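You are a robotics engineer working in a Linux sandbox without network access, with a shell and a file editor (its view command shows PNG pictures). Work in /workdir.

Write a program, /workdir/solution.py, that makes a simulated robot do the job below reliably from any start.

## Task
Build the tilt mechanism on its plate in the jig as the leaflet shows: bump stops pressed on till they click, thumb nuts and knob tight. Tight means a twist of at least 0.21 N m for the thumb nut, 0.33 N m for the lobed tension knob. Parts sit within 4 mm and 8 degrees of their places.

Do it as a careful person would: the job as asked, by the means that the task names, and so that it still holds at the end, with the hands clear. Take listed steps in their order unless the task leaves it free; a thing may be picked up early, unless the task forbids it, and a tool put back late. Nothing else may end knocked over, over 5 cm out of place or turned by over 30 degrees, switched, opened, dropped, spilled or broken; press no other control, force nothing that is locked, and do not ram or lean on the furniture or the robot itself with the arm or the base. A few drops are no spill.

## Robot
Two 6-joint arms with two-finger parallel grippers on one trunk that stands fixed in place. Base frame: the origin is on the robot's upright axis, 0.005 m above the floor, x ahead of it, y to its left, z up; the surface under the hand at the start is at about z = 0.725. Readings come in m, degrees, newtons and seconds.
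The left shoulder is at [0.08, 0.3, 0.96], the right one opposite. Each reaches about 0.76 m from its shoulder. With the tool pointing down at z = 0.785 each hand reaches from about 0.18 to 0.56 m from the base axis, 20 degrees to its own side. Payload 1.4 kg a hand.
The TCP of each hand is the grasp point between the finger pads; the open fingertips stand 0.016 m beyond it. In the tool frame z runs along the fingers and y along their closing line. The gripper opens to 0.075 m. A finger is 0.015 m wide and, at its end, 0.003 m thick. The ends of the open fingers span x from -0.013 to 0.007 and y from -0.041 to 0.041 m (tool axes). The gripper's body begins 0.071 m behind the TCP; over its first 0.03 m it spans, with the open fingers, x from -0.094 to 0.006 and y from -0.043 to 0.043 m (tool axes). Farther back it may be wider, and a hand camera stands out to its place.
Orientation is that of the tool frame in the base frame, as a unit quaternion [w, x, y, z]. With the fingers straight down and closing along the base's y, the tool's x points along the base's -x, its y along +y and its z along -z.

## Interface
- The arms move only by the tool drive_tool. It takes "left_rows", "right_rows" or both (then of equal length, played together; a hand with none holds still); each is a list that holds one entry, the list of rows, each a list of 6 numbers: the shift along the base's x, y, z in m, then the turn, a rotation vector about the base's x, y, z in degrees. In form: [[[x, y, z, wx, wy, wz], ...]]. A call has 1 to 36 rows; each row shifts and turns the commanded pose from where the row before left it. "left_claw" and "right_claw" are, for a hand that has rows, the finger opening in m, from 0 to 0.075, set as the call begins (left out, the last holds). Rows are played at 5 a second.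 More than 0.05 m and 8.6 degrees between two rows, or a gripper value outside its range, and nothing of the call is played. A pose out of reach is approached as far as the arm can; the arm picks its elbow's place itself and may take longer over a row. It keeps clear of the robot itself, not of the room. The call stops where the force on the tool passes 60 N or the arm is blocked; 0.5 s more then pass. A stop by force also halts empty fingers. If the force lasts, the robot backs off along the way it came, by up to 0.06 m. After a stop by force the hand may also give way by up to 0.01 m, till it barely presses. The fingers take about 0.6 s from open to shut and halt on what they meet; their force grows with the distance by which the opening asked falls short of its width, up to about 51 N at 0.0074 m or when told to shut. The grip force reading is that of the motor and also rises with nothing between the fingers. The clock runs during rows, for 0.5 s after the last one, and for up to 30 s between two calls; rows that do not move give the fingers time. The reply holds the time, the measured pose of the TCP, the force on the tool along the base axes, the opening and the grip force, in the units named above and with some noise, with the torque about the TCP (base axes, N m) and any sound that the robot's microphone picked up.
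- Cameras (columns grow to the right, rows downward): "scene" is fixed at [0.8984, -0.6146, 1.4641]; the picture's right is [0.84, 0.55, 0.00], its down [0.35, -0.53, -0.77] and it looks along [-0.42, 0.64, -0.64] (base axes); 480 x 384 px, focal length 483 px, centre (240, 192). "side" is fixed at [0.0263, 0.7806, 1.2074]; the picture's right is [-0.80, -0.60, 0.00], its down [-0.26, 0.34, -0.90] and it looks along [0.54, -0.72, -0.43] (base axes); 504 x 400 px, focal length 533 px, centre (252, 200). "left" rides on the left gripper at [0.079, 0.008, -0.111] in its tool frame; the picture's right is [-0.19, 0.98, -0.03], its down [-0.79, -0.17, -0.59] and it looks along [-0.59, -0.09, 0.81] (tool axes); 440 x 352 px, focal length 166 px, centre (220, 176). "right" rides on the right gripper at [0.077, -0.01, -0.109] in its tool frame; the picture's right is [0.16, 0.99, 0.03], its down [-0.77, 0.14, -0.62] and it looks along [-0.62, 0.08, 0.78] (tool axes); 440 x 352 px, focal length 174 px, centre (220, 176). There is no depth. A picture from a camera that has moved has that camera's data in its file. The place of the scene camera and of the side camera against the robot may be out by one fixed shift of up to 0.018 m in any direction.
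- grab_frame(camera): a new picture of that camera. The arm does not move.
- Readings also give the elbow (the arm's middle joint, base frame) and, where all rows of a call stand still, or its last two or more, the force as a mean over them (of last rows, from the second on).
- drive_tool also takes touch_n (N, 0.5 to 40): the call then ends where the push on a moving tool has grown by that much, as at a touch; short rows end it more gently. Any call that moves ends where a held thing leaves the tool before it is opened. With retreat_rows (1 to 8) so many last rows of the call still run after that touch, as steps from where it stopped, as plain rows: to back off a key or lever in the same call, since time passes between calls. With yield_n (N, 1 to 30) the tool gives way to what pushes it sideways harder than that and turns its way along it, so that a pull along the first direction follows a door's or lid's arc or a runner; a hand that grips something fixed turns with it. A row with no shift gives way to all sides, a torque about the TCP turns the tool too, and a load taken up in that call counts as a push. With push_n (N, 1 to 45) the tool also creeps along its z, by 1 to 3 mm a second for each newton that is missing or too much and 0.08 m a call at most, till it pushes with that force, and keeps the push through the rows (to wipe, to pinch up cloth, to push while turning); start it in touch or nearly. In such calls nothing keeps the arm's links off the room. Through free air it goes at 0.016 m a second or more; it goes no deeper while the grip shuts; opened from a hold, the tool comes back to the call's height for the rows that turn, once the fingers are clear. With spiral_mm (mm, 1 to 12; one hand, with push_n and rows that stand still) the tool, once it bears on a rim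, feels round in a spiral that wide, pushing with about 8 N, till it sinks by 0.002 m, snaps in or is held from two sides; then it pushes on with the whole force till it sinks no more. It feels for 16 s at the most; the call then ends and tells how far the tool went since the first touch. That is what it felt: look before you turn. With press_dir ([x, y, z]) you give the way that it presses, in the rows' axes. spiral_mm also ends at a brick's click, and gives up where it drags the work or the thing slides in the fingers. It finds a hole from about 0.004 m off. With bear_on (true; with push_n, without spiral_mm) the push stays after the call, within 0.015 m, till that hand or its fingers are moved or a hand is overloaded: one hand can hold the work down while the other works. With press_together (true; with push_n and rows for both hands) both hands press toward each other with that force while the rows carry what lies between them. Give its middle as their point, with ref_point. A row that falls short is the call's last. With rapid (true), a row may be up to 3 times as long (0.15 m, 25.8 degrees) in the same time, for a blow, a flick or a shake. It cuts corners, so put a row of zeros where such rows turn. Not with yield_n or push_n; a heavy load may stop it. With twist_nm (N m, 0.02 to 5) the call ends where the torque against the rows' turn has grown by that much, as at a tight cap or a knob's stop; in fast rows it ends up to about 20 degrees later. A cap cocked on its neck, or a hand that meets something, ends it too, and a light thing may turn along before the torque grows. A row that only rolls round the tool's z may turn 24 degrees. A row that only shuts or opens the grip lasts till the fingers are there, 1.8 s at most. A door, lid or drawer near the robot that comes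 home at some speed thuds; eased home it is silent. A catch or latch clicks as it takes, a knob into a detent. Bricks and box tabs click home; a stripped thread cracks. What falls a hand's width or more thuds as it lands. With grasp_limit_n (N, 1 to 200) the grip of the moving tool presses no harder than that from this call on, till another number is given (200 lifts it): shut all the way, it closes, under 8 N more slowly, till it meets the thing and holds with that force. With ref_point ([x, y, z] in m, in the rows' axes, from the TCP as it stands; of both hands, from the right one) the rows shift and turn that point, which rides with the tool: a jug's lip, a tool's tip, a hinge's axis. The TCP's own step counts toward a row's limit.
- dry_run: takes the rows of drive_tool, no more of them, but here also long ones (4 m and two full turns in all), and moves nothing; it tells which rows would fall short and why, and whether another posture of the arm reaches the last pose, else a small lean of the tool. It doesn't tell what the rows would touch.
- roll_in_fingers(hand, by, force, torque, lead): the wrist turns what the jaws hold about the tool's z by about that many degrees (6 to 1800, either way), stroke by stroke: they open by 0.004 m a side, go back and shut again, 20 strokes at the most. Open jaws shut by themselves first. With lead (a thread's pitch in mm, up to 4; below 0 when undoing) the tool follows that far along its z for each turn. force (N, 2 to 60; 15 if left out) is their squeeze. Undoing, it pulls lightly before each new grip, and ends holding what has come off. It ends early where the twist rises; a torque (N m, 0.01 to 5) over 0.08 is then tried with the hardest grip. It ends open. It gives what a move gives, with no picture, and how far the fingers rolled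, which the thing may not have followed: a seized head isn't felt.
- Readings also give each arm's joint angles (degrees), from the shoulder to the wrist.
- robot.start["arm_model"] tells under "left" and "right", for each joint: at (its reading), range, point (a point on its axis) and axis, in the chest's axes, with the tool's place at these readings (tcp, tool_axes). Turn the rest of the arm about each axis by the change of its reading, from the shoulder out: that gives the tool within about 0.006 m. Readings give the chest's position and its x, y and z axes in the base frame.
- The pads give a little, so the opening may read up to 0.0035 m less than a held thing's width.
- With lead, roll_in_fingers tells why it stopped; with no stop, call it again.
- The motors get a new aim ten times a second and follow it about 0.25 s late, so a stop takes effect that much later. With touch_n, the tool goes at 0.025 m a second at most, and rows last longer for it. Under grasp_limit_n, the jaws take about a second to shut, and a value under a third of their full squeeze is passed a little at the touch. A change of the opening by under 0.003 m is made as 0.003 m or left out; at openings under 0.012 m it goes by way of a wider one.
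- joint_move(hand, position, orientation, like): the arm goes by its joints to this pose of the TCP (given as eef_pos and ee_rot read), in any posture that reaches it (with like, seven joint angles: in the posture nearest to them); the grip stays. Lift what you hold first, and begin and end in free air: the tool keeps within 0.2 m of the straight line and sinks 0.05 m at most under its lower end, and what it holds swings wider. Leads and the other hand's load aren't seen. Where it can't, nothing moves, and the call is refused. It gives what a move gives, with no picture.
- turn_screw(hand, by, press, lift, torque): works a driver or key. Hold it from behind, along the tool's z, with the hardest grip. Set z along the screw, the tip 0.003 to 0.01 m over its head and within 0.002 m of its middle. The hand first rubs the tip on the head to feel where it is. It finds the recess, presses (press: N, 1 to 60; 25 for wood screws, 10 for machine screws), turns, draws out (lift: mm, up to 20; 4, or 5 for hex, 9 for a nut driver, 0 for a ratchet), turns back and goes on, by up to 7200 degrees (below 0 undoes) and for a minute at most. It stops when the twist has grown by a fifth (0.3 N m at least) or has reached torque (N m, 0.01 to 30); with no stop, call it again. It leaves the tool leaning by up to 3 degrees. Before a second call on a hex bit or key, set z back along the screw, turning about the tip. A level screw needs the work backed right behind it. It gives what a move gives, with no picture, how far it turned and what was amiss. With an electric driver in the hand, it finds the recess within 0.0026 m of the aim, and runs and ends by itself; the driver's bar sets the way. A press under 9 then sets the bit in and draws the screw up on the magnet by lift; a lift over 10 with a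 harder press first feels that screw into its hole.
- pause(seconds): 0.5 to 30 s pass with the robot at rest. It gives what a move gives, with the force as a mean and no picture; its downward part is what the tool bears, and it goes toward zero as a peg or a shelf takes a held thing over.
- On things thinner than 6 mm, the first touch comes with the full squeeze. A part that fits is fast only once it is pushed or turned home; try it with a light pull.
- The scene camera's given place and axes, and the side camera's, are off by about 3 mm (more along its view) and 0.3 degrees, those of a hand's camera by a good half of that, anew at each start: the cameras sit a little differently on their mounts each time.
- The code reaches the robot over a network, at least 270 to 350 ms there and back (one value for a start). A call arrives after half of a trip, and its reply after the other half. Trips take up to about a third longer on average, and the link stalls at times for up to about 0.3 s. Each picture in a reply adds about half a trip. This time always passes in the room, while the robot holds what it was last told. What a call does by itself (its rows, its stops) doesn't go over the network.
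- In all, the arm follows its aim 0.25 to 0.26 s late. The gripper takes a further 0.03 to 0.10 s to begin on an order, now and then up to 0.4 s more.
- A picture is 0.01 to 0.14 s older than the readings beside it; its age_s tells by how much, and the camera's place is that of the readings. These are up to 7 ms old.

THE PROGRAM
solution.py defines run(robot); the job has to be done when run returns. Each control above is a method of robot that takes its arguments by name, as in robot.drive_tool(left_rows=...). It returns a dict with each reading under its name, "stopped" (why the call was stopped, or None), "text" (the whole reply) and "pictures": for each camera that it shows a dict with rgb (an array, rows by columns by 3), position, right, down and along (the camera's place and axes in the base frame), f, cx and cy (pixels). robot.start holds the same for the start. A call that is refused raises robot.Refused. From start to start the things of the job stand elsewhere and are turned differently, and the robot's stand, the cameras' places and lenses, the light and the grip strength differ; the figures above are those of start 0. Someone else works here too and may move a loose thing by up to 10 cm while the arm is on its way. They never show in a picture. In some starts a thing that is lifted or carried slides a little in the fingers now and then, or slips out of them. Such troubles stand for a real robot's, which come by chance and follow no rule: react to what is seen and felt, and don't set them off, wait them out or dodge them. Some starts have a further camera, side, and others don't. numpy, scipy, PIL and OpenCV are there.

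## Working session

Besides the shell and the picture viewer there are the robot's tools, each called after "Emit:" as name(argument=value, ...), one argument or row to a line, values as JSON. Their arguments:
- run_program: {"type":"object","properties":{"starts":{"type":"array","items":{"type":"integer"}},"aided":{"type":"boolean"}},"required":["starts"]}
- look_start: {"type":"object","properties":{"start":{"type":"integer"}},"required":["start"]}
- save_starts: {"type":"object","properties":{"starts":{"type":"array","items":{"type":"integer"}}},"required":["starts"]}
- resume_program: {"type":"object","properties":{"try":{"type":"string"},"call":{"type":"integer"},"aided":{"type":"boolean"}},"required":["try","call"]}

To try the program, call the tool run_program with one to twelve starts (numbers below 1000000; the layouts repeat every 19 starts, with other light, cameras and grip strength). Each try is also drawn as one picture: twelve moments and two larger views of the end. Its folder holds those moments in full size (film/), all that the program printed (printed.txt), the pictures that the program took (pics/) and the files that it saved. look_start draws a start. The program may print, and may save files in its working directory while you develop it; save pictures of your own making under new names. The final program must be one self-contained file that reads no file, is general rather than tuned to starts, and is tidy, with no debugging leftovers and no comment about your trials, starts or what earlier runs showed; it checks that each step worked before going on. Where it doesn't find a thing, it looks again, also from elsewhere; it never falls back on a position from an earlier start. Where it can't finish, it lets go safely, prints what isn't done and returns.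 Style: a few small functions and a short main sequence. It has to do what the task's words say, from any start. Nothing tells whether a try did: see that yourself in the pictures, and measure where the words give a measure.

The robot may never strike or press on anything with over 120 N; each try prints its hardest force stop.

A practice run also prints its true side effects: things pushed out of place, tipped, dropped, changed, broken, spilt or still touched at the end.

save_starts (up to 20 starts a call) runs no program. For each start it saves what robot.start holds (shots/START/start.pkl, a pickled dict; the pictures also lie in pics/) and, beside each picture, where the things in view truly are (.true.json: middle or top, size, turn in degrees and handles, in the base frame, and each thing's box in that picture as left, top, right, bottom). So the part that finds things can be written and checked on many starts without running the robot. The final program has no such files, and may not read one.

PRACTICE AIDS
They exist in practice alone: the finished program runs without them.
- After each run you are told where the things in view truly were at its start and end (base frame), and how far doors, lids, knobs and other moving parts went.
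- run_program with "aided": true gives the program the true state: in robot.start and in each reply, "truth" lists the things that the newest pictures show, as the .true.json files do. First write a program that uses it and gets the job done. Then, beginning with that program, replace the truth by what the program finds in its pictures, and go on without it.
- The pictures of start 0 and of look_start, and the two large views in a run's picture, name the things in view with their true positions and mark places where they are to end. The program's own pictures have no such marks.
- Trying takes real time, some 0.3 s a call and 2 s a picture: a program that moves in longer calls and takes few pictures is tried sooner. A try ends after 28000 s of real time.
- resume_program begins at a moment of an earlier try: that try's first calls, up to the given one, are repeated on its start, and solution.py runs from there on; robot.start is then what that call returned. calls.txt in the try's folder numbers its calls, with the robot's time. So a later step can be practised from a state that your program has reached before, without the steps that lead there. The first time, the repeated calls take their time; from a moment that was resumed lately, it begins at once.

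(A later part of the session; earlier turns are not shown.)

View /workdir/tmp/a.png

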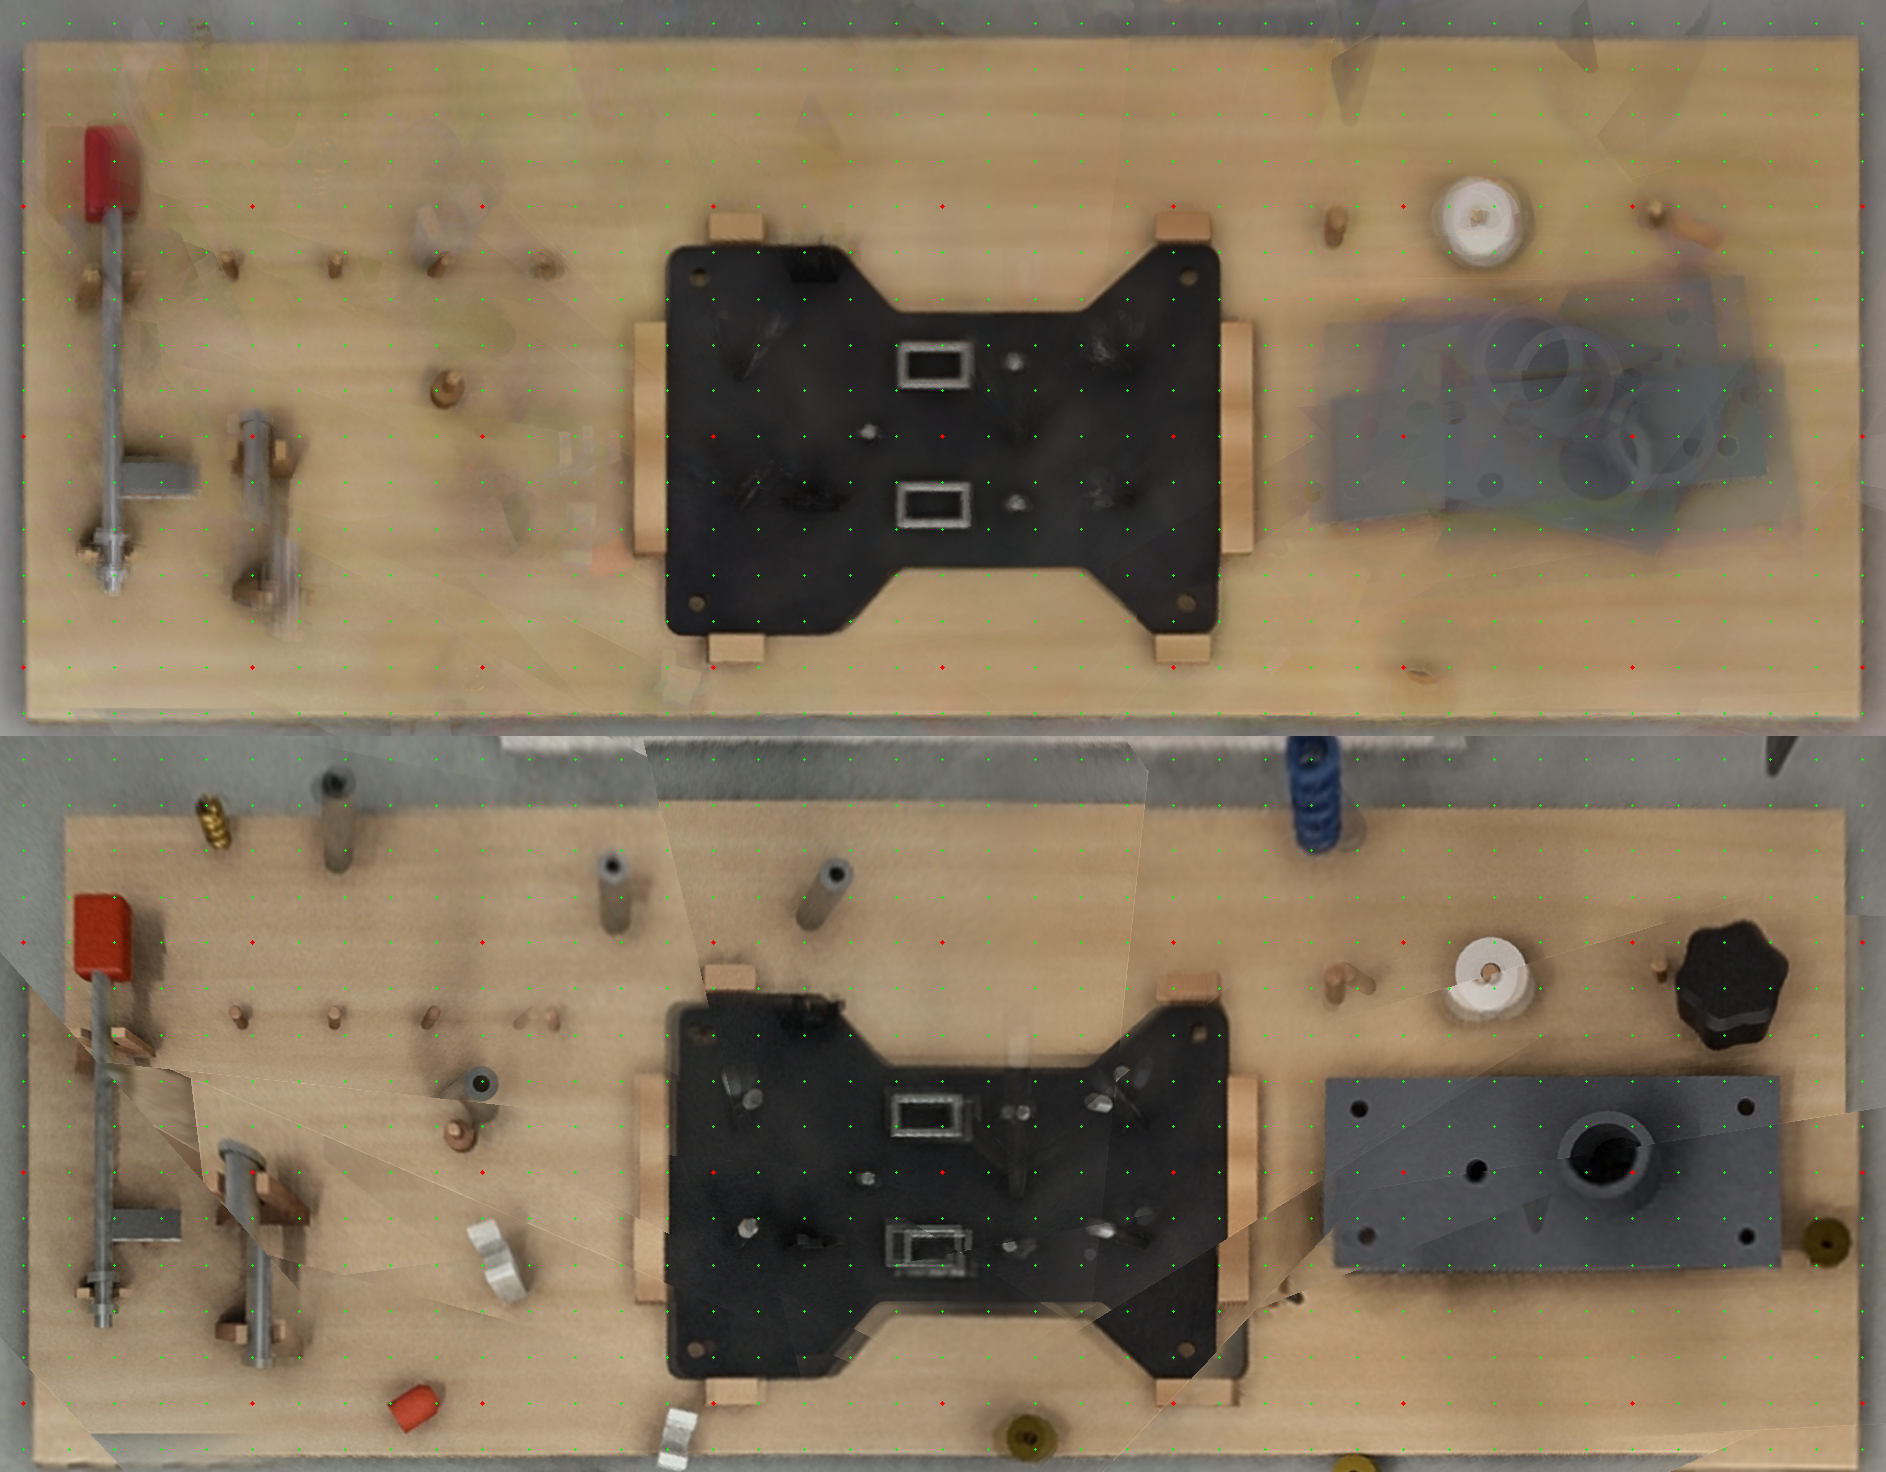

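```bash
cd /workdir && wc -l src/*.py dev/*.py && cat src/a_geometry.py src/b_belief.py
```

```text
  122 src/a_geometry.py
   93 src/b_belief.py
  163 src/c_view.py
   86 src/d_hand.py
   93 dev/ba.py
   27 dev/exp.py
   20 dev/harness.py
   38 dev/kin.py
   33 dev/rig0.py
   28 dev/util.py
  703 total
"""Build the tilt mechanism in its jig with two arms and their hand cameras.

Lengths are in mm and angles in degrees. A pose is a 4 x 4 matrix in the base frame.
"""
import cv2
import numpy as np
from scipy.ndimage import gaussian_filter1d
from scipy.spatial.transform import Rotation

inv, norm = np.linalg.inv, np.linalg.norm
X, Y, Z = np.eye(3)


class Failed(Exception):
    """A step did not work."""


# ---------------------------------------------------------------- poses

def shift(vector):
    vector = np.asarray(vector, float)
    pose = np.tile(np.eye(4), vector.shape[:-1] + (1, 1))
    pose[..., :3, 3] = vector
    return pose


def turn(axis, angle=1.0):
    vector = np.asarray(angle, float)[..., None] * axis
    pose = shift(0 * vector)
    matrix = Rotation.from_rotvec(vector.reshape(-1, 3), degrees=True).as_matrix()
    pose[..., :3, :3] = matrix.reshape(vector.shape + (3,))
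    return pose


def place_of(pose):
    return pose[..., :3, 3]


def turn_of(pose):
    return Rotation.from_matrix(pose[..., :3, :3]).as_rotvec(degrees=True)


def carry(pose, points):
    """Points given in a pose's own frame, as seen from outside it."""
    points = np.asarray(points, float)
    if pose.ndim == 2:
        return points @ pose[:3, :3].T + pose[:3, 3]
    return points @ np.swapaxes(pose[..., :3, :3], -1, -2) + pose[..., None, :3, 3]


def nudge(step):
    """The pose of a shift and a rotation vector, given as six numbers."""
    return shift(step[:3]) @ turn(np.asarray(step[3:], float))


def step_between(start, end):
    """The shift and the rotation vector, in base axes, from one pose to another."""
    return np.concatenate([place_of(end) - place_of(start), turn_of(end @ inv(start))], -1)


def stepped(pose, step):
    """The pose after such a step."""
    return shift(place_of(pose)) @ nudge(step) @ shift(-place_of(pose)) @ pose


def unit(vector):
    return vector / (norm(vector, axis=-1, keepdims=True) + 1e-12)


def heading_of(vector):
    return np.degrees(np.arctan2(vector[..., 1], vector[..., 0]))


def tool_pose(place, heading, lean):
    """Fingers down, swung forward by lean; their closing line lies level, across the heading."""
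    return shift(place) @ turn(Z, heading) @ turn(Y, 180 - np.asarray(lean))


# ---------------------------------------------------------------- the arm

SHOULDER = {"left": np.array([60., 300, 960]), "right": np.array([60., -300, 960])}
JOINT_AXES = np.array([Z, Y, Y, Y, X, Z])
LINKS = np.array([[20., 0, 0], [0, 0, 264], [-60, 0, 245], [0, 0, 74], [0, 0, 0], [44, 0, 167]])
JOINT_LOW, JOINT_HIGH = np.array([[-120, -88, 22, -88, -88, -118], [120, 118, 175, 88, 88, 118]])


def link_poses(side, angles, base=np.eye(4), stretch=np.zeros(6)):
    """The pose at the end of each link; the last one is the tool's."""
    poses = [shift(SHOULDER[side]) @ base]
    for link in turn(JOINT_AXES, angles) @ shift(LINKS + stretch[:, None] * Z):
        poses.append(poses[-1] @ link)
    return np.array(poses[1:])


def joint_angles(side, pose):
    """Inverse kinematics of one or many poses; out of reach, the elbow comes out straight."""
    wrist = place_of(pose @ shift(-LINKS[5])) - SHOULDER[side]
    swing = heading_of(wrist)
    axes = (turn(Z, -swing) @ pose)[..., :3, :3]
    pitch = (np.arctan2(axes[..., 0, 2], axes[..., 2, 2]) + 0.5) % (2 * np.pi) - 0.5
    bend = -np.arcsin(np.clip(axes[..., 1, 2], -1, 1))
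    roll = np.arctan2(axes[..., 1, 0], axes[..., 1, 1])
    out = norm(wrist[..., :2], axis=-1) - LINKS[0, 0] - LINKS[3, 2] * np.sin(pitch)
    up = wrist[..., 2] - LINKS[3, 2] * np.cos(pitch)
    upper, fore = norm(LINKS[1]), norm(LINKS[2])
    elbow = np.arccos(np.clip((out ** 2 + up ** 2 - upper ** 2 - fore ** 2) / (2 * upper * fore), -1, 1))
    lift = np.arctan2(out, up) - np.arctan2(fore * np.sin(elbow), upper + fore * np.cos(elbow))
    elbow = elbow + np.arctan2(-LINKS[2, 0], LINKS[2, 2])
    return np.degrees(np.stack([np.radians(swing), lift, elbow, pitch - lift - elbow, bend, roll], -1))


def gravity_torques(side, angles):
    """Rough load on each joint in N m, which is what makes the arm sag."""
    poses = link_poses(side, angles)
    ends = place_of(poses)
    centres = np.array([(ends[0] + ends[1]) / 2, (ends[1] + ends[2]) / 2, ends[3], ends[3] + 70 * poses[5, :3, 2]])
    weights, borne_by = np.array([12, 12, 5, 8]), np.array([1, 2, 3, 5])
    torques = np.zeros(6)
    for joint in range(1, 6):
        moment = (weights * (borne_by >= joint)) @ (centres - ends[joint - 1]) / 1000
        torques[joint] = np.cross(Z, moment) @ poses[joint - 1, :3, :3] @ JOINT_AXES[joint]
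    return torques
from a_geometry import *
# ---------------------------------------------------------------- what the robot believes

class Belief:
    """Kalman filter over the jig's pose and size and over the errors of both arms' readings.

    The work is described in the jig's frame: origin under the plate's middle on the board's top,
    lengths as designed. The state is the jig's x, y, z, heading and size, then ARM_DOUBT for each arm.
    """
    ARM_DOUBT = np.array([
        [3, 3, 3, 0.3, 0.9, 0.3],  # the shoulder's pose
        [1.5, 1.5, 1.5, 2.5, 2.5, 2.5],  # joint offsets
        [0, 0.1, 0.06, 0.4, 0.4, 0],  # sag for each N m
        [0, 2.5, 2.5, 1, 0, 1],  # link lengths
        [1.2, 1.2, 1.2, 0.12, 0.12, 0.12],  # the camera's seat
        [0.12, 0.1, 0.1, 0.08, 0.1, 0.1]])  # play
    ARM = {"left": 5, "right": 41}

    def __init__(self):
        self.mean = np.r_[520, 0, 740, 0, 0.95, np.zeros(72)]
        self.cover = np.diag(np.r_[20, 20, 10, 4, 0.03, self.ARM_DOUBT.ravel(), self.ARM_DOUBT.ravel()] ** 2)

    @property
    def size(self):
        return self.mean[4]

    def to_base(self, pose):
        pose = pose.copy()
        pose[..., :3, 3] *= self.size
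        return shift(self.mean[:3]) @ turn(Z, self.mean[3]) @ pose

    def to_jig(self, pose):
        pose = turn(Z, -self.mean[3]) @ shift(-self.mean[:3]) @ pose
        pose[..., :3, 3] /= self.size
        return pose

    def errors(self, side):
        return self.mean[self.ARM[side]:][:36].reshape(6, 6)

    def tool(self, side, reading):
        """Where in the jig's frame a tool is that reads this pose."""
        base, offset, sag, stretch, _, play = self.errors(side)
        angles = joint_angles(side, reading)
        bent = link_poses(side, angles + offset + sag * gravity_torques(side, angles) + play, nudge(base), stretch)
        return self.to_jig(bent[-1] @ inv(link_poses(side, angles)[-1]) @ reading)

    def reading(self, side, pose):
        """What the tool reads when it is at this pose in the jig's frame."""
        reading = wanted = self.to_base(pose)
        for _ in range(4):
            reading = reading @ inv(self.to_base(self.tool(side, reading))) @ wanted
        return reading

    def seat(self, side, mount):
        """The camera's pose on its tool."""
        pose = mount @ nudge(self.errors(side)[4])
        pose[:3, 3] /= self.size
        return pose

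    def expect(self, side, reading, mount):
        """The camera's pose in the jig's frame, and how it changes with the state."""
        pose, slope = self.tool(side, reading) @ self.seat(side, mount), np.zeros((6, len(self.mean)))
        for i in np.r_[0:5, self.ARM[side] + np.flatnonzero(self.ARM_DOUBT)]:
            self.mean[i] += 1e-4
            slope[:, i] = step_between(pose, self.tool(side, reading) @ self.seat(side, mount)) / 1e-4
            self.mean[i] -= 1e-4
        return pose, slope

    def learn(self, side, reading, mount, seen, weight):
        """Take in a camera pose found in a picture; weight is the picture's information on it."""
        prior = self.mean.copy()
        for _ in range(4):
            pose, slope = self.expect(side, reading, mount)
            miss = step_between(pose, seen)
            gain = self.cover @ slope.T @ inv(np.eye(6) + weight @ slope @ self.cover @ slope.T) @ weight
            self.mean = prior + gain @ (miss + slope @ (self.mean - prior))
            if norm(miss) < 4:
                break
        self.cover = self.cover - gain @ slope @ self.cover
        self.cover = (self.cover + self.cover.T) / 2

    def moved(self, side, change):
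        """The play of each joint is forgotten as far as the arm has moved."""
        play = np.arange(30, 36) + self.ARM[side]
        keep = np.ones(len(self.mean))
        keep[play] = np.exp(-0.1 - (np.abs(change) + np.abs(change).mean()) / 10)
        self.mean = self.mean * keep
        self.cover = self.cover * np.outer(keep, keep)
        self.cover[play, play] += (1 - keep[play] ** 2) * self.ARM_DOUBT[5] ** 2

    def doubt_jig(self, amount):
        """The jig lies loose on the table and may have slid by about this much."""
        self.cover[[0, 1, 3], [0, 1, 3]] += (amount * np.array([1, 1, 0.25])) ** 2
```

```bash
cd /workdir && cat src/c_view.py src/d_hand.py dev/harness.py dev/exp.py dev/util.py solution.py
```

```text
from b_belief import *
# ---------------------------------------------------------------- pictures and the jig in them

PLATE_TOP, TABLE = 4, -12
BOARD = np.array([(180., -400), (180, 400), (-120, 400), (-120, -400)])
PLATE = np.array([(85., -120), (85, -92), (56, -60), (56, 20), (85, 46.3), (85, 120)])
PLATE = np.r_[PLATE, PLATE[::-1] * [-1, 1]]
PLATE_EDGES = {1: (.08, .92), 2: (.04, .96), 3: (.08, .92), 4: (.04, .36), 5: (.06, .18), 11: (.06, .18)}


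def camera_pose(picture):
    pose = shift(1000 * np.array(picture["position"]))
    axes = np.array([picture["right"], picture["down"], picture["along"]]).T
    pose[:3, :3] = Rotation.from_matrix(axes).as_matrix()
    return pose


class View:
    """A picture with its camera's pose in the jig's frame; free marks what the hand doesn't hide."""

    def __init__(self, picture, pose):
        self.rgb = np.asarray(picture["rgb"], np.float32)
        self.focal, self.centre = picture["f"], np.array([picture["cx"], picture["cy"]]) - 0.5
        self.pose = pose
        self.free = np.pad(np.ones(np.subtract(self.rgb.shape[:2], 4), np.uint8), 2)

    def depth(self, points):
        return (points - place_of(self.pose)) @ self.pose[:3, 2]

    def project(self, points):
        local = (points - place_of(self.pose)) @ self.pose[:3, :3]
        return self.focal * local[..., :2] / np.maximum(local[..., 2:], 1) + self.centre

    def hide(self, corners):
        hull = cv2.convexHull(self.project(corners).clip(-4000, 4000).round().astype(np.int32))
        cv2.fillConvexPoly(self.free, hull, 0)
        cv2.polylines(self.free, [hull], True, 0, 5)

    def shows(self, pixels):
        return sample(self.free, pixels, cv2.INTER_NEAREST) > 0

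    def across(self, points, outward, along):
        """The unit normals in the picture of edges that run through these points."""
        pixels = self.project(points)
        normals = unit(self.project(points + along) - pixels)[..., ::-1] * [1, -1]
        return normals * np.sign(np.sum((self.project(points + outward) - pixels) * normals, -1))[..., None]

    def slopes(self, points, normals):
        """How many pixels each edge moves along its normal for a mm that its point moves."""
        local = (points - place_of(self.pose)) @ self.pose[:3, :3]
        back = -np.sum(normals * local[:, :2], 1) / local[:, 2]
        return (np.c_[normals, back] * self.focal / local[:, 2:]) @ self.pose[:3, :3].T


def sample(image, pixels, method=cv2.INTER_LINEAR):
    """The image's values at an array of pixel places."""
    flat = np.asarray(pixels, np.float32).reshape(-1, 2).clip(-4000, 4000)
    grid = np.resize(flat, (len(flat) // 256 + 1, 256, 2))
    values = cv2.remap(image, grid, None, method, borderMode=cv2.BORDER_REPLICATE)
    return values.reshape((-1,) + image.shape[2:])[:len(flat)].reshape(pixels.shape[:-1] + image.shape[2:])


def woodness(rgb):
    red, blue = rgb[..., 0], rgb[..., 2]
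    return np.clip(5 * (red - blue) / (red + blue + 40), 0, 1)


def edge_profiles(image, pixels, normals, reach):
    """Offsets along the normals, and the height of the image's step at each of them."""
    pitch, blur = (0.5, 0.8) if reach < 6 else (1.0, 2.5)
    offsets = np.arange(-reach - 3 * blur, reach + 3 * blur + 0.01, pitch)
    line = pixels[:, None] + normals[:, None] * offsets[:, None]
    aside = (normals[:, ::-1] * [1, -1])[:, None]
    values = sum(sample(image, line + k * aside, cv2.INTER_CUBIC) for k in (-1, 0, 1)) / 3
    return offsets, gaussian_filter1d(values, blur / pitch, axis=1, order=1) * 2.5 * blur / pitch


def strongest(offsets, steps, reach):
    """The offset and height of each profile's best step; the height is 0 where it has no peak."""
    best = np.where(np.abs(offsets) <= reach, steps * (1 - 0.3 * (offsets / reach) ** 2), -np.inf).argmax(1)
    before, peak, after = (steps[np.arange(len(best)), best + k] for k in (-1, 0, 1))
    between = np.clip(0.5 * (before - after) / np.minimum(before - 2 * peak + after, -1e-9), -1, 1)
    return offsets[best] + between * (offsets[1] - offsets[0]), peak * (peak >= np.maximum(before, after))


def jig_outline():
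    """Points on the plate's and the board's outline: place, direction, and the height of the edge's foot."""
    pieces = [(BOARD[i], BOARD[(i + 1) % 4], (.01, .99), 0, -10.6, 8) for i in range(4)]
    for i, span in PLATE_EDGES.items():
        a, b = PLATE[i], PLATE[(i + 1) % 12]
        pieces += [(a, b, span, PLATE_TOP, 0, 3), (b * [-1, 1], a * [-1, 1], 1 - np.array(span), PLATE_TOP, 0, 3)]
    rows = [[*(a + t * (b - a)), top, *unit(b - a), 0, foot] for a, b, span, top, foot, gap in pieces
            for t in np.linspace(*span, int(norm(b - a) * abs(span[1] - span[0]) / gap) + 1)]
    return np.split(np.array(rows), [3, 6], axis=1)


JIG_OUTLINE = jig_outline()


def jig_edges(view, reach):
    """The outline's points that show as edges: the points, the pixels found and their normals."""
    points, along, foot = JIG_OUTLINE
    outward, on_plate = np.cross(along, Z), points[:, 2] > 0
    facing = np.sum((place_of(view.pose) - points) * outward, 1) > 0
    points = np.where(facing[:, None], np.c_[points[:, :2], foot], points)
    pixels, normals = view.project(points), view.across(points, outward, along)
    keep = view.shows(pixels) & (view.depth(points) > 30)
    points, pixels, normals, on_plate = points[keep], pixels[keep], normals[keep], on_plate[keep]
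    if len(points) < 10:
        return points, pixels, normals
    red, blue = view.rgb[..., 0], view.rgb[..., 2]
    layers = np.dstack([red / 100, (blue - red) / 50]) if reach < 6 else woodness(view.rgb)[..., None] * np.float32([1, -1])
    offsets, steps = edge_profiles(layers, pixels, normals, reach)
    offsets, heights = strongest(offsets, np.where(on_plate[:, None], steps[..., 0], steps[..., 1]), reach)
    good = heights > 0.25
    return points[good], (pixels + normals * (offsets + 0.18)[:, None])[good], normals[good]


def track_jig(view, cover):
    """Move the view's pose till the jig's outline lies on its edges.

    Returns the picture's information on that pose and how many points agree.
    """
    expected, weight, agree = view.pose, np.zeros((6, 6)), 0
    doubt = np.sqrt(np.trace(cover[:3, :3]) + 9 * np.trace(cover[3:, 3:]))
    for reach in [r for r in (40, 30, 20, 12, 8) if r < 4 * doubt] + [5, 3, 2.5]:
        points, found, normals = jig_edges(view, reach)
        if len(points) < 10:
            return np.zeros((6, 6)), 0
        spread = max(reach / 6, 0.4)
        for _ in range(4):
            miss = np.sum((view.project(points) - found) * normals, 1)
            slopes = view.slopes(points, normals)
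            slopes = np.c_[-slopes, np.radians(np.cross(slopes, points - place_of(view.pose)))]
            trust = 0.5 / (spread ** 2 + miss ** 2)
            weight = slopes.T @ (slopes * trust[:, None])
            pull = slopes.T @ (trust * miss) + inv(cover) @ step_between(expected, view.pose)
            view.pose = stepped(view.pose, -np.linalg.solve(weight + inv(cover), pull))
        agree = np.sum(np.abs(miss) < 0.7)
    return weight, agree


def plan_points(xs, ys, height):
    """A level grid of points: rows run along x, columns along y."""
    return np.stack(np.broadcast_arrays(xs[:, None], ys[None, :], float(height)), -1)


def search_jig(view, reach):
    """Where the jig's pattern of wood fits best, as a pose in the frame that the view now has."""
    xs, ys = np.arange(-200 - reach, 261 + reach, 4.), np.arange(-480 - reach, 481 + reach, 4.)
    points = plan_points(xs, ys, 0)
    pixels = view.project(points)
    wood = (sample(woodness(view.rgb), pixels) - 0.4) * (view.shows(pixels) & (view.depth(points) > 30))
    fits = []
    for heading in np.arange(-24, 25, 2.):
        pattern = np.full((116, 241), -0.5, np.float32)
        for outline, value in ((BOARD, 1), (PLATE, -3)):
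            corners = (outline @ turn(Z, heading)[:2, :2].T + [200, 480]) / 4
            cv2.fillPoly(pattern, [corners[:, ::-1].round().astype(np.int32)], value)
        _, score, _, (column, row) = cv2.minMaxLoc(cv2.matchTemplate(np.float32(wood), pattern, cv2.TM_CCORR))
        fits.append((score, 4 * row - reach, 4 * column - reach, heading))
    _, x, y, heading = max(fits)
    return shift([x, y, 0]) @ turn(Z, heading)
from c_view import *
# ---------------------------------------------------------------- the hands

def box_corners(xs, ys, zs):
    return np.array([(x, y, z) for x in xs for y in ys for z in zs], float)


def hand_solids(gap):
    """Convex corners of both fingers and of the gripper's body, in the tool's frame."""
    finger = np.r_[box_corners((-9, 7), (0, 3), [16]), box_corners((-94, 7), (0, 22), [-64, -72])] + gap / 2 * Y
    return [finger, finger * [1, -1, 1], box_corners((-94, 6), (-48, 48), (-71, -140))]


class Hand:
    """One arm with its gripper and camera; it takes and gives poses in the jig's frame."""

    def __init__(self, robot, belief, side):
        self.robot, self.belief, self.side = robot, belief, side
        self.reply, self.reading = robot.start, None
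        self.take(robot.start)
        self.mount = inv(self.reading) @ camera_pose(robot.start["pictures"][side])

    def take(self, reply):
        before, self.reply = self.reading, reply
        w, x, y, z = self.read("ee_rot")
        self.reading = shift(1000 * self.read("eef_pos"))
        self.reading[:3, :3] = Rotation.from_quat([x, y, z, w]).as_matrix()
        if before is not None:
            self.belief.moved(self.side, joint_angles(self.side, self.reading) - joint_angles(self.side, before))

    def read(self, name):
        return np.array(self.reply[f"{self.side}_{name}"])

    @property
    def pose(self):
        return self.belief.tool(self.side, self.reading)

    @property
    def gap(self):
        return 1000 * self.read("gripper_width") / self.belief.size

    def rows_through(self, poses, speed):
        """Rows that take the tool through these poses on straight lines, easing in and out of each."""
        path = [self.reading]
        for pose in poses:
            start, goal = path[-1], self.belief.reading(self.side, pose)
            first, last = joint_angles(self.side, np.array([start, goal]))
            swing = norm(turn_of(goal @ inv(start)))
            count = int(max(6.5 * norm(place_of(goal - start)) / speed, swing / 5.5, np.abs(last - first).max() / 8)) + 1
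            for t in np.arange(1, count + 1) / count:
                t -= 0.04 * np.sin(2 * np.pi * t)
                path.append(link_poses(self.side, first + t * (last - first))[-1])
                path[-1][:3, 3] = place_of(start + t * (goal - start))
        path = np.array(path)
        return step_between(path[:-1], path[1:]) * [1e-3, 1e-3, 1e-3, 1, 1, 1]

    def drive(self, rows, gap=None, **options):
        if gap is not None:
            options[f"{self.side}_claw"] = float(np.clip(gap * self.belief.size / 1000, 0, 0.075))
        for first in range(0, len(rows), 36):
            options[f"{self.side}_rows"] = [np.asarray(rows[first:first + 36], float).tolist()]
            self.take(self.robot.drive_tool(**options))
            if self.reply["stopped"]:
                break
        return self.reply["stopped"]

    def move(self, *poses, speed=230, **options):
        return self.drive(self.rows_through(poses, speed), **options)

    def look(self):
        """Take a picture and learn from the jig in it."""
        picture = self.robot.grab_frame(camera=self.side)["pictures"][self.side]
        reading = camera_pose(picture) @ inv(self.mount)
        mount = inv(self.reading) @ camera_pose(picture)
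        pose, slope = self.belief.expect(self.side, self.reading, mount)
        view = View(picture, pose)
        for solid in hand_solids(self.gap * self.belief.size):
            view.hide(carry(self.pose, solid / self.belief.size))
        cover = slope @ self.belief.cover @ slope.T
        weight, view.agree = track_jig(view, cover)
        view.miss = step_between(pose, view.pose)
        if view.agree >= 25:
            self.belief.learn(self.side, self.reading, mount, view.pose, weight)
        view.seat = self.belief.seat(self.side, mount)
        view.pose = self.pose @ view.seat
        return view
"dev only: logging wrapper round the robot"
import pickle,time,numpy as np,cv2,os
np.set_printoptions(precision=2,suppress=True,linewidth=200)
def say(*a): print(*[round(float(x),2) if isinstance(x,(float,np.floating)) else x for x in a],file=open('log.txt','a'))
class Logged:
    def __init__(s,robot,n=0):
        s._r=robot;s.start=robot.start;s.Refused=robot.Refused;s.n=n;s.t=robot.start['t'];s.truth=robot.start.get('truth');s.last=robot.start
        s.f=open('calls.pkl','ab');pickle.dump(('start',{},{k:v for k,v in robot.start.items() if k!='pictures'}),s.f)
    def __getattr__(s,name):
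        if name.startswith('_'): raise AttributeError(name)
        def f(**k):
            r=getattr(s._r,name)(**k);s.n+=1;s.t=r.get('t',s.t);s.truth=r.get('truth',s.truth);s.last=r
            pickle.dump((name,k,{a:b for a,b in r.items() if a!='pictures'}),s.f);s.f.flush()
            return r
        return f
def load_calls(d):
    out=[];f=open(d+'/calls.pkl','rb')
    while True:
        try: out.append(pickle.load(f))
        except EOFError: return out
import sys;sys.path[:0]=['/workdir/src','/workdir/dev']
from d_hand import *
from harness import *
def slack(hand,pose):
    q=joint_angles(hand.side,hand.belief.to_base(pose));return np.minimum(q-JOINT_LOW,JOINT_HIGH-q).min(-1)
def outward(hand,p):
    return heading_of(np.array(p,float)-place_of(hand.belief.to_jig(shift(SHOULDER[hand.side]))))
def gaze(hand,target,dist,swing=0,lean0=0):
    for lean in range(lean0,60,5):
        T=tool_pose(target,outward(hand,target)+swing,lean)@shift(-np.array([79,0,-110])-dist*np.array([-.31,0,.95]))
        if slack(hand,T)>12: break
    return T
def park(hand):
    sg=1 if hand.side=='left' else -1
    return hand.belief.to_jig(tool_pose([300,410*sg,940],20*sg,5))
def setup(robot):
    robot=Logged(robot);b=Belief();H={h:Hand(robot,b,h) for h in('left','right')};p=robot.start['pictures']['scene']
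    J=b.to_base(search_jig(View(p,b.to_jig(camera_pose(p))),200));b.mean[:4]=np.r_[place_of(J),turn_of(J)[2]]
    return robot,b,H
def calib(h):
    sg=1 if h.side=='left' else -1
    for t,d,sw in(((-40,250,0),300,0),((-60,150,0),260,40),((-120,330,0),230,-40),((60,250,0),260,0),((-40,30,0),270,-30),((-40,30,0),270,35),((-130,120,0),270,0)):
        h.move(gaze(h,np.array(t)*[1,sg,1],d,sw*sg));v=h.look();say('calib',h.side,v.agree,v.miss)
def which(): return int(os.getcwd().split('start')[-1])
def rep(h,tag,T=None):
    say(tag,'n%d t%.1f'%(h.robot.n,h.robot.t),'at',place_of(h.pose),'' if T is None else step_between(T,h.pose),'F',h.read('force'),'M',h.read('ft_torque'),'gap %.1f'%h.gap,'gf',h.read('grip_force'),h.reply['stopped'] or '',[l for l in h.reply['text'].split('\n') if not l.startswith(('left_','right_','t:','chest'))])
def rel(h,d,w=(0,0,0),n=1,still=0,**k): return h.drive([np.r_[np.array(d)/1e3,w]/n]*n+[np.zeros(6)]*still,**k)
import json,numpy as np,cv2,pickle
np.set_printoptions(precision=4,suppress=True,linewidth=170)
def loadpic(f):
    f=f[:-4] if f.endswith('.png') else f
    d=json.load(open(f+'.json')); d={k:(np.array(v) if isinstance(v,list) else v) for k,v in d.items()}
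    d['rgb']=cv2.imread(f+'.png')[:,:,::-1].copy(); return d
def ray(p,u,v):
    d=p['along']+p['right']*(u-p['cx'])/p['f']+p['down']*(v-p['cy'])/p['f']; return d/np.linalg.norm(d)
def tri(obs):
    A=np.zeros((3,3));b=np.zeros(3)
    for p,u,v in obs:
        d=ray(p,u,v);M=np.eye(3)-np.outer(d,d);A+=M;b+=M@p['position']
    return np.linalg.solve(A,b)
def onz(p,u,v,z):
    d=ray(p,u,v);return p['position']+d*(z-p['position'][2])/d[2]
import glob
def truth(i):
    seen={}
    for f in glob.glob(f'/workdir/shots/{i}/pics/*.true.json'):
        for t in json.load(open(f))['things']: seen[(t['name'],tuple(t['centre']))]=t
    return list(seen.values())
def true_board(i):
    "rough board frame from the truth: origin, yaw, scale"
    T={t['name']:t for t in truth(i)}
    s=(T['mechanism cover']['size'][0]+T['height lever rod']['size'][1])/(0.190+0.1776)
    yaw=np.radians(T['height lever rod']['yaw']+90); c,sn=np.cos(yaw),np.sin(yaw); R=np.array([[c,-sn,0],[sn,c,0],[0,0,1]])
    o=np.array(T['height lever rod']['centre'])-R@np.array([0.035,0.342,0.0185])*s
    return o,R,s
import sys;sys.path.insert(0,'/workdir/dev')
from exp import *
def run(robot):
    robot,b,H=setup(robot);L,R=H['left'],H['right'];k=which();rng=np.random.default_rng(k)
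    R.move(park(R));T=tool_pose([400,80,880],-30,0);L.move(b.to_jig(T),gap=20)
    qc=joint_angles('left',L.reading);fk=lambda q:link_poses('left',q)[-1]
    def go(*qs):
        nonlocal qc
        P=np.array([fk(qc)]+[fk(q) for q in qs]);L.drive(step_between(P[:-1],P[1:])*[1e-3,1e-3,1e-3,1,1,1]);qc=qs[-1]
        return joint_angles('left',L.reading)
    q0=qc.copy();T0=fk(q0)
    if k==2:
        for i in range(4): L.take(robot.pause(seconds=1));say('pause',joint_angles('left',L.reading)-q0)
        for sg,n in((1,8),(-1,16),(1,8)):
            for i in range(n): q=go(qc+.12*sg);say('step %.2f'%(qc-q0)[0],q-q0)
        for sg,n in((1,4),(-1,8),(1,4)):
            for i in range(n): q=go(*[qc+.06*sg*j for j in range(1,6)]);say('ramp %.2f'%(qc-q0)[0],q-q0)
    sg=np.array([1,1,-1,1,1,1])
    for name,seq in (('plain',[0]),('side',[-1.2,-.8,-.4,0]),('sideslow',[-1.2,-1,-.8,-.6,-.4,-.25,-.1,0]),('dither',[.8,-.65,.5,-.4,.3,-.2,.1,0]),('dither2',[.7,.7,-.5,-.5,.3,.3,-.15,-.15,0])):
        if k==2: break
        E=[]
        for i in range(9):
            t=q0+rng.normal(0,.3,6);q=go(*[t+a*sg for a in seq]);E.append(np.r_[q-t,step_between(fk(t),L.reading)[:3]])
        say(name,'mean',np.mean(E,0),'sd',np.std(E,0))
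    if k!=2:
        for n in (2,6):
            E=[]
            for i in range(8):
                t=fk(q0+rng.normal(0,.3,6));go(joint_angles('left',shift([0,0,12])@t));q=go(*[joint_angles('left',shift([0,0,12-12*j/n])@t) for j in range(1,n+1)]);E.append(np.r_[q-qc,step_between(t,L.reading)[:3]])
            say('descend',n,'mean',np.mean(E,0),'sd',np.std(E,0))
```

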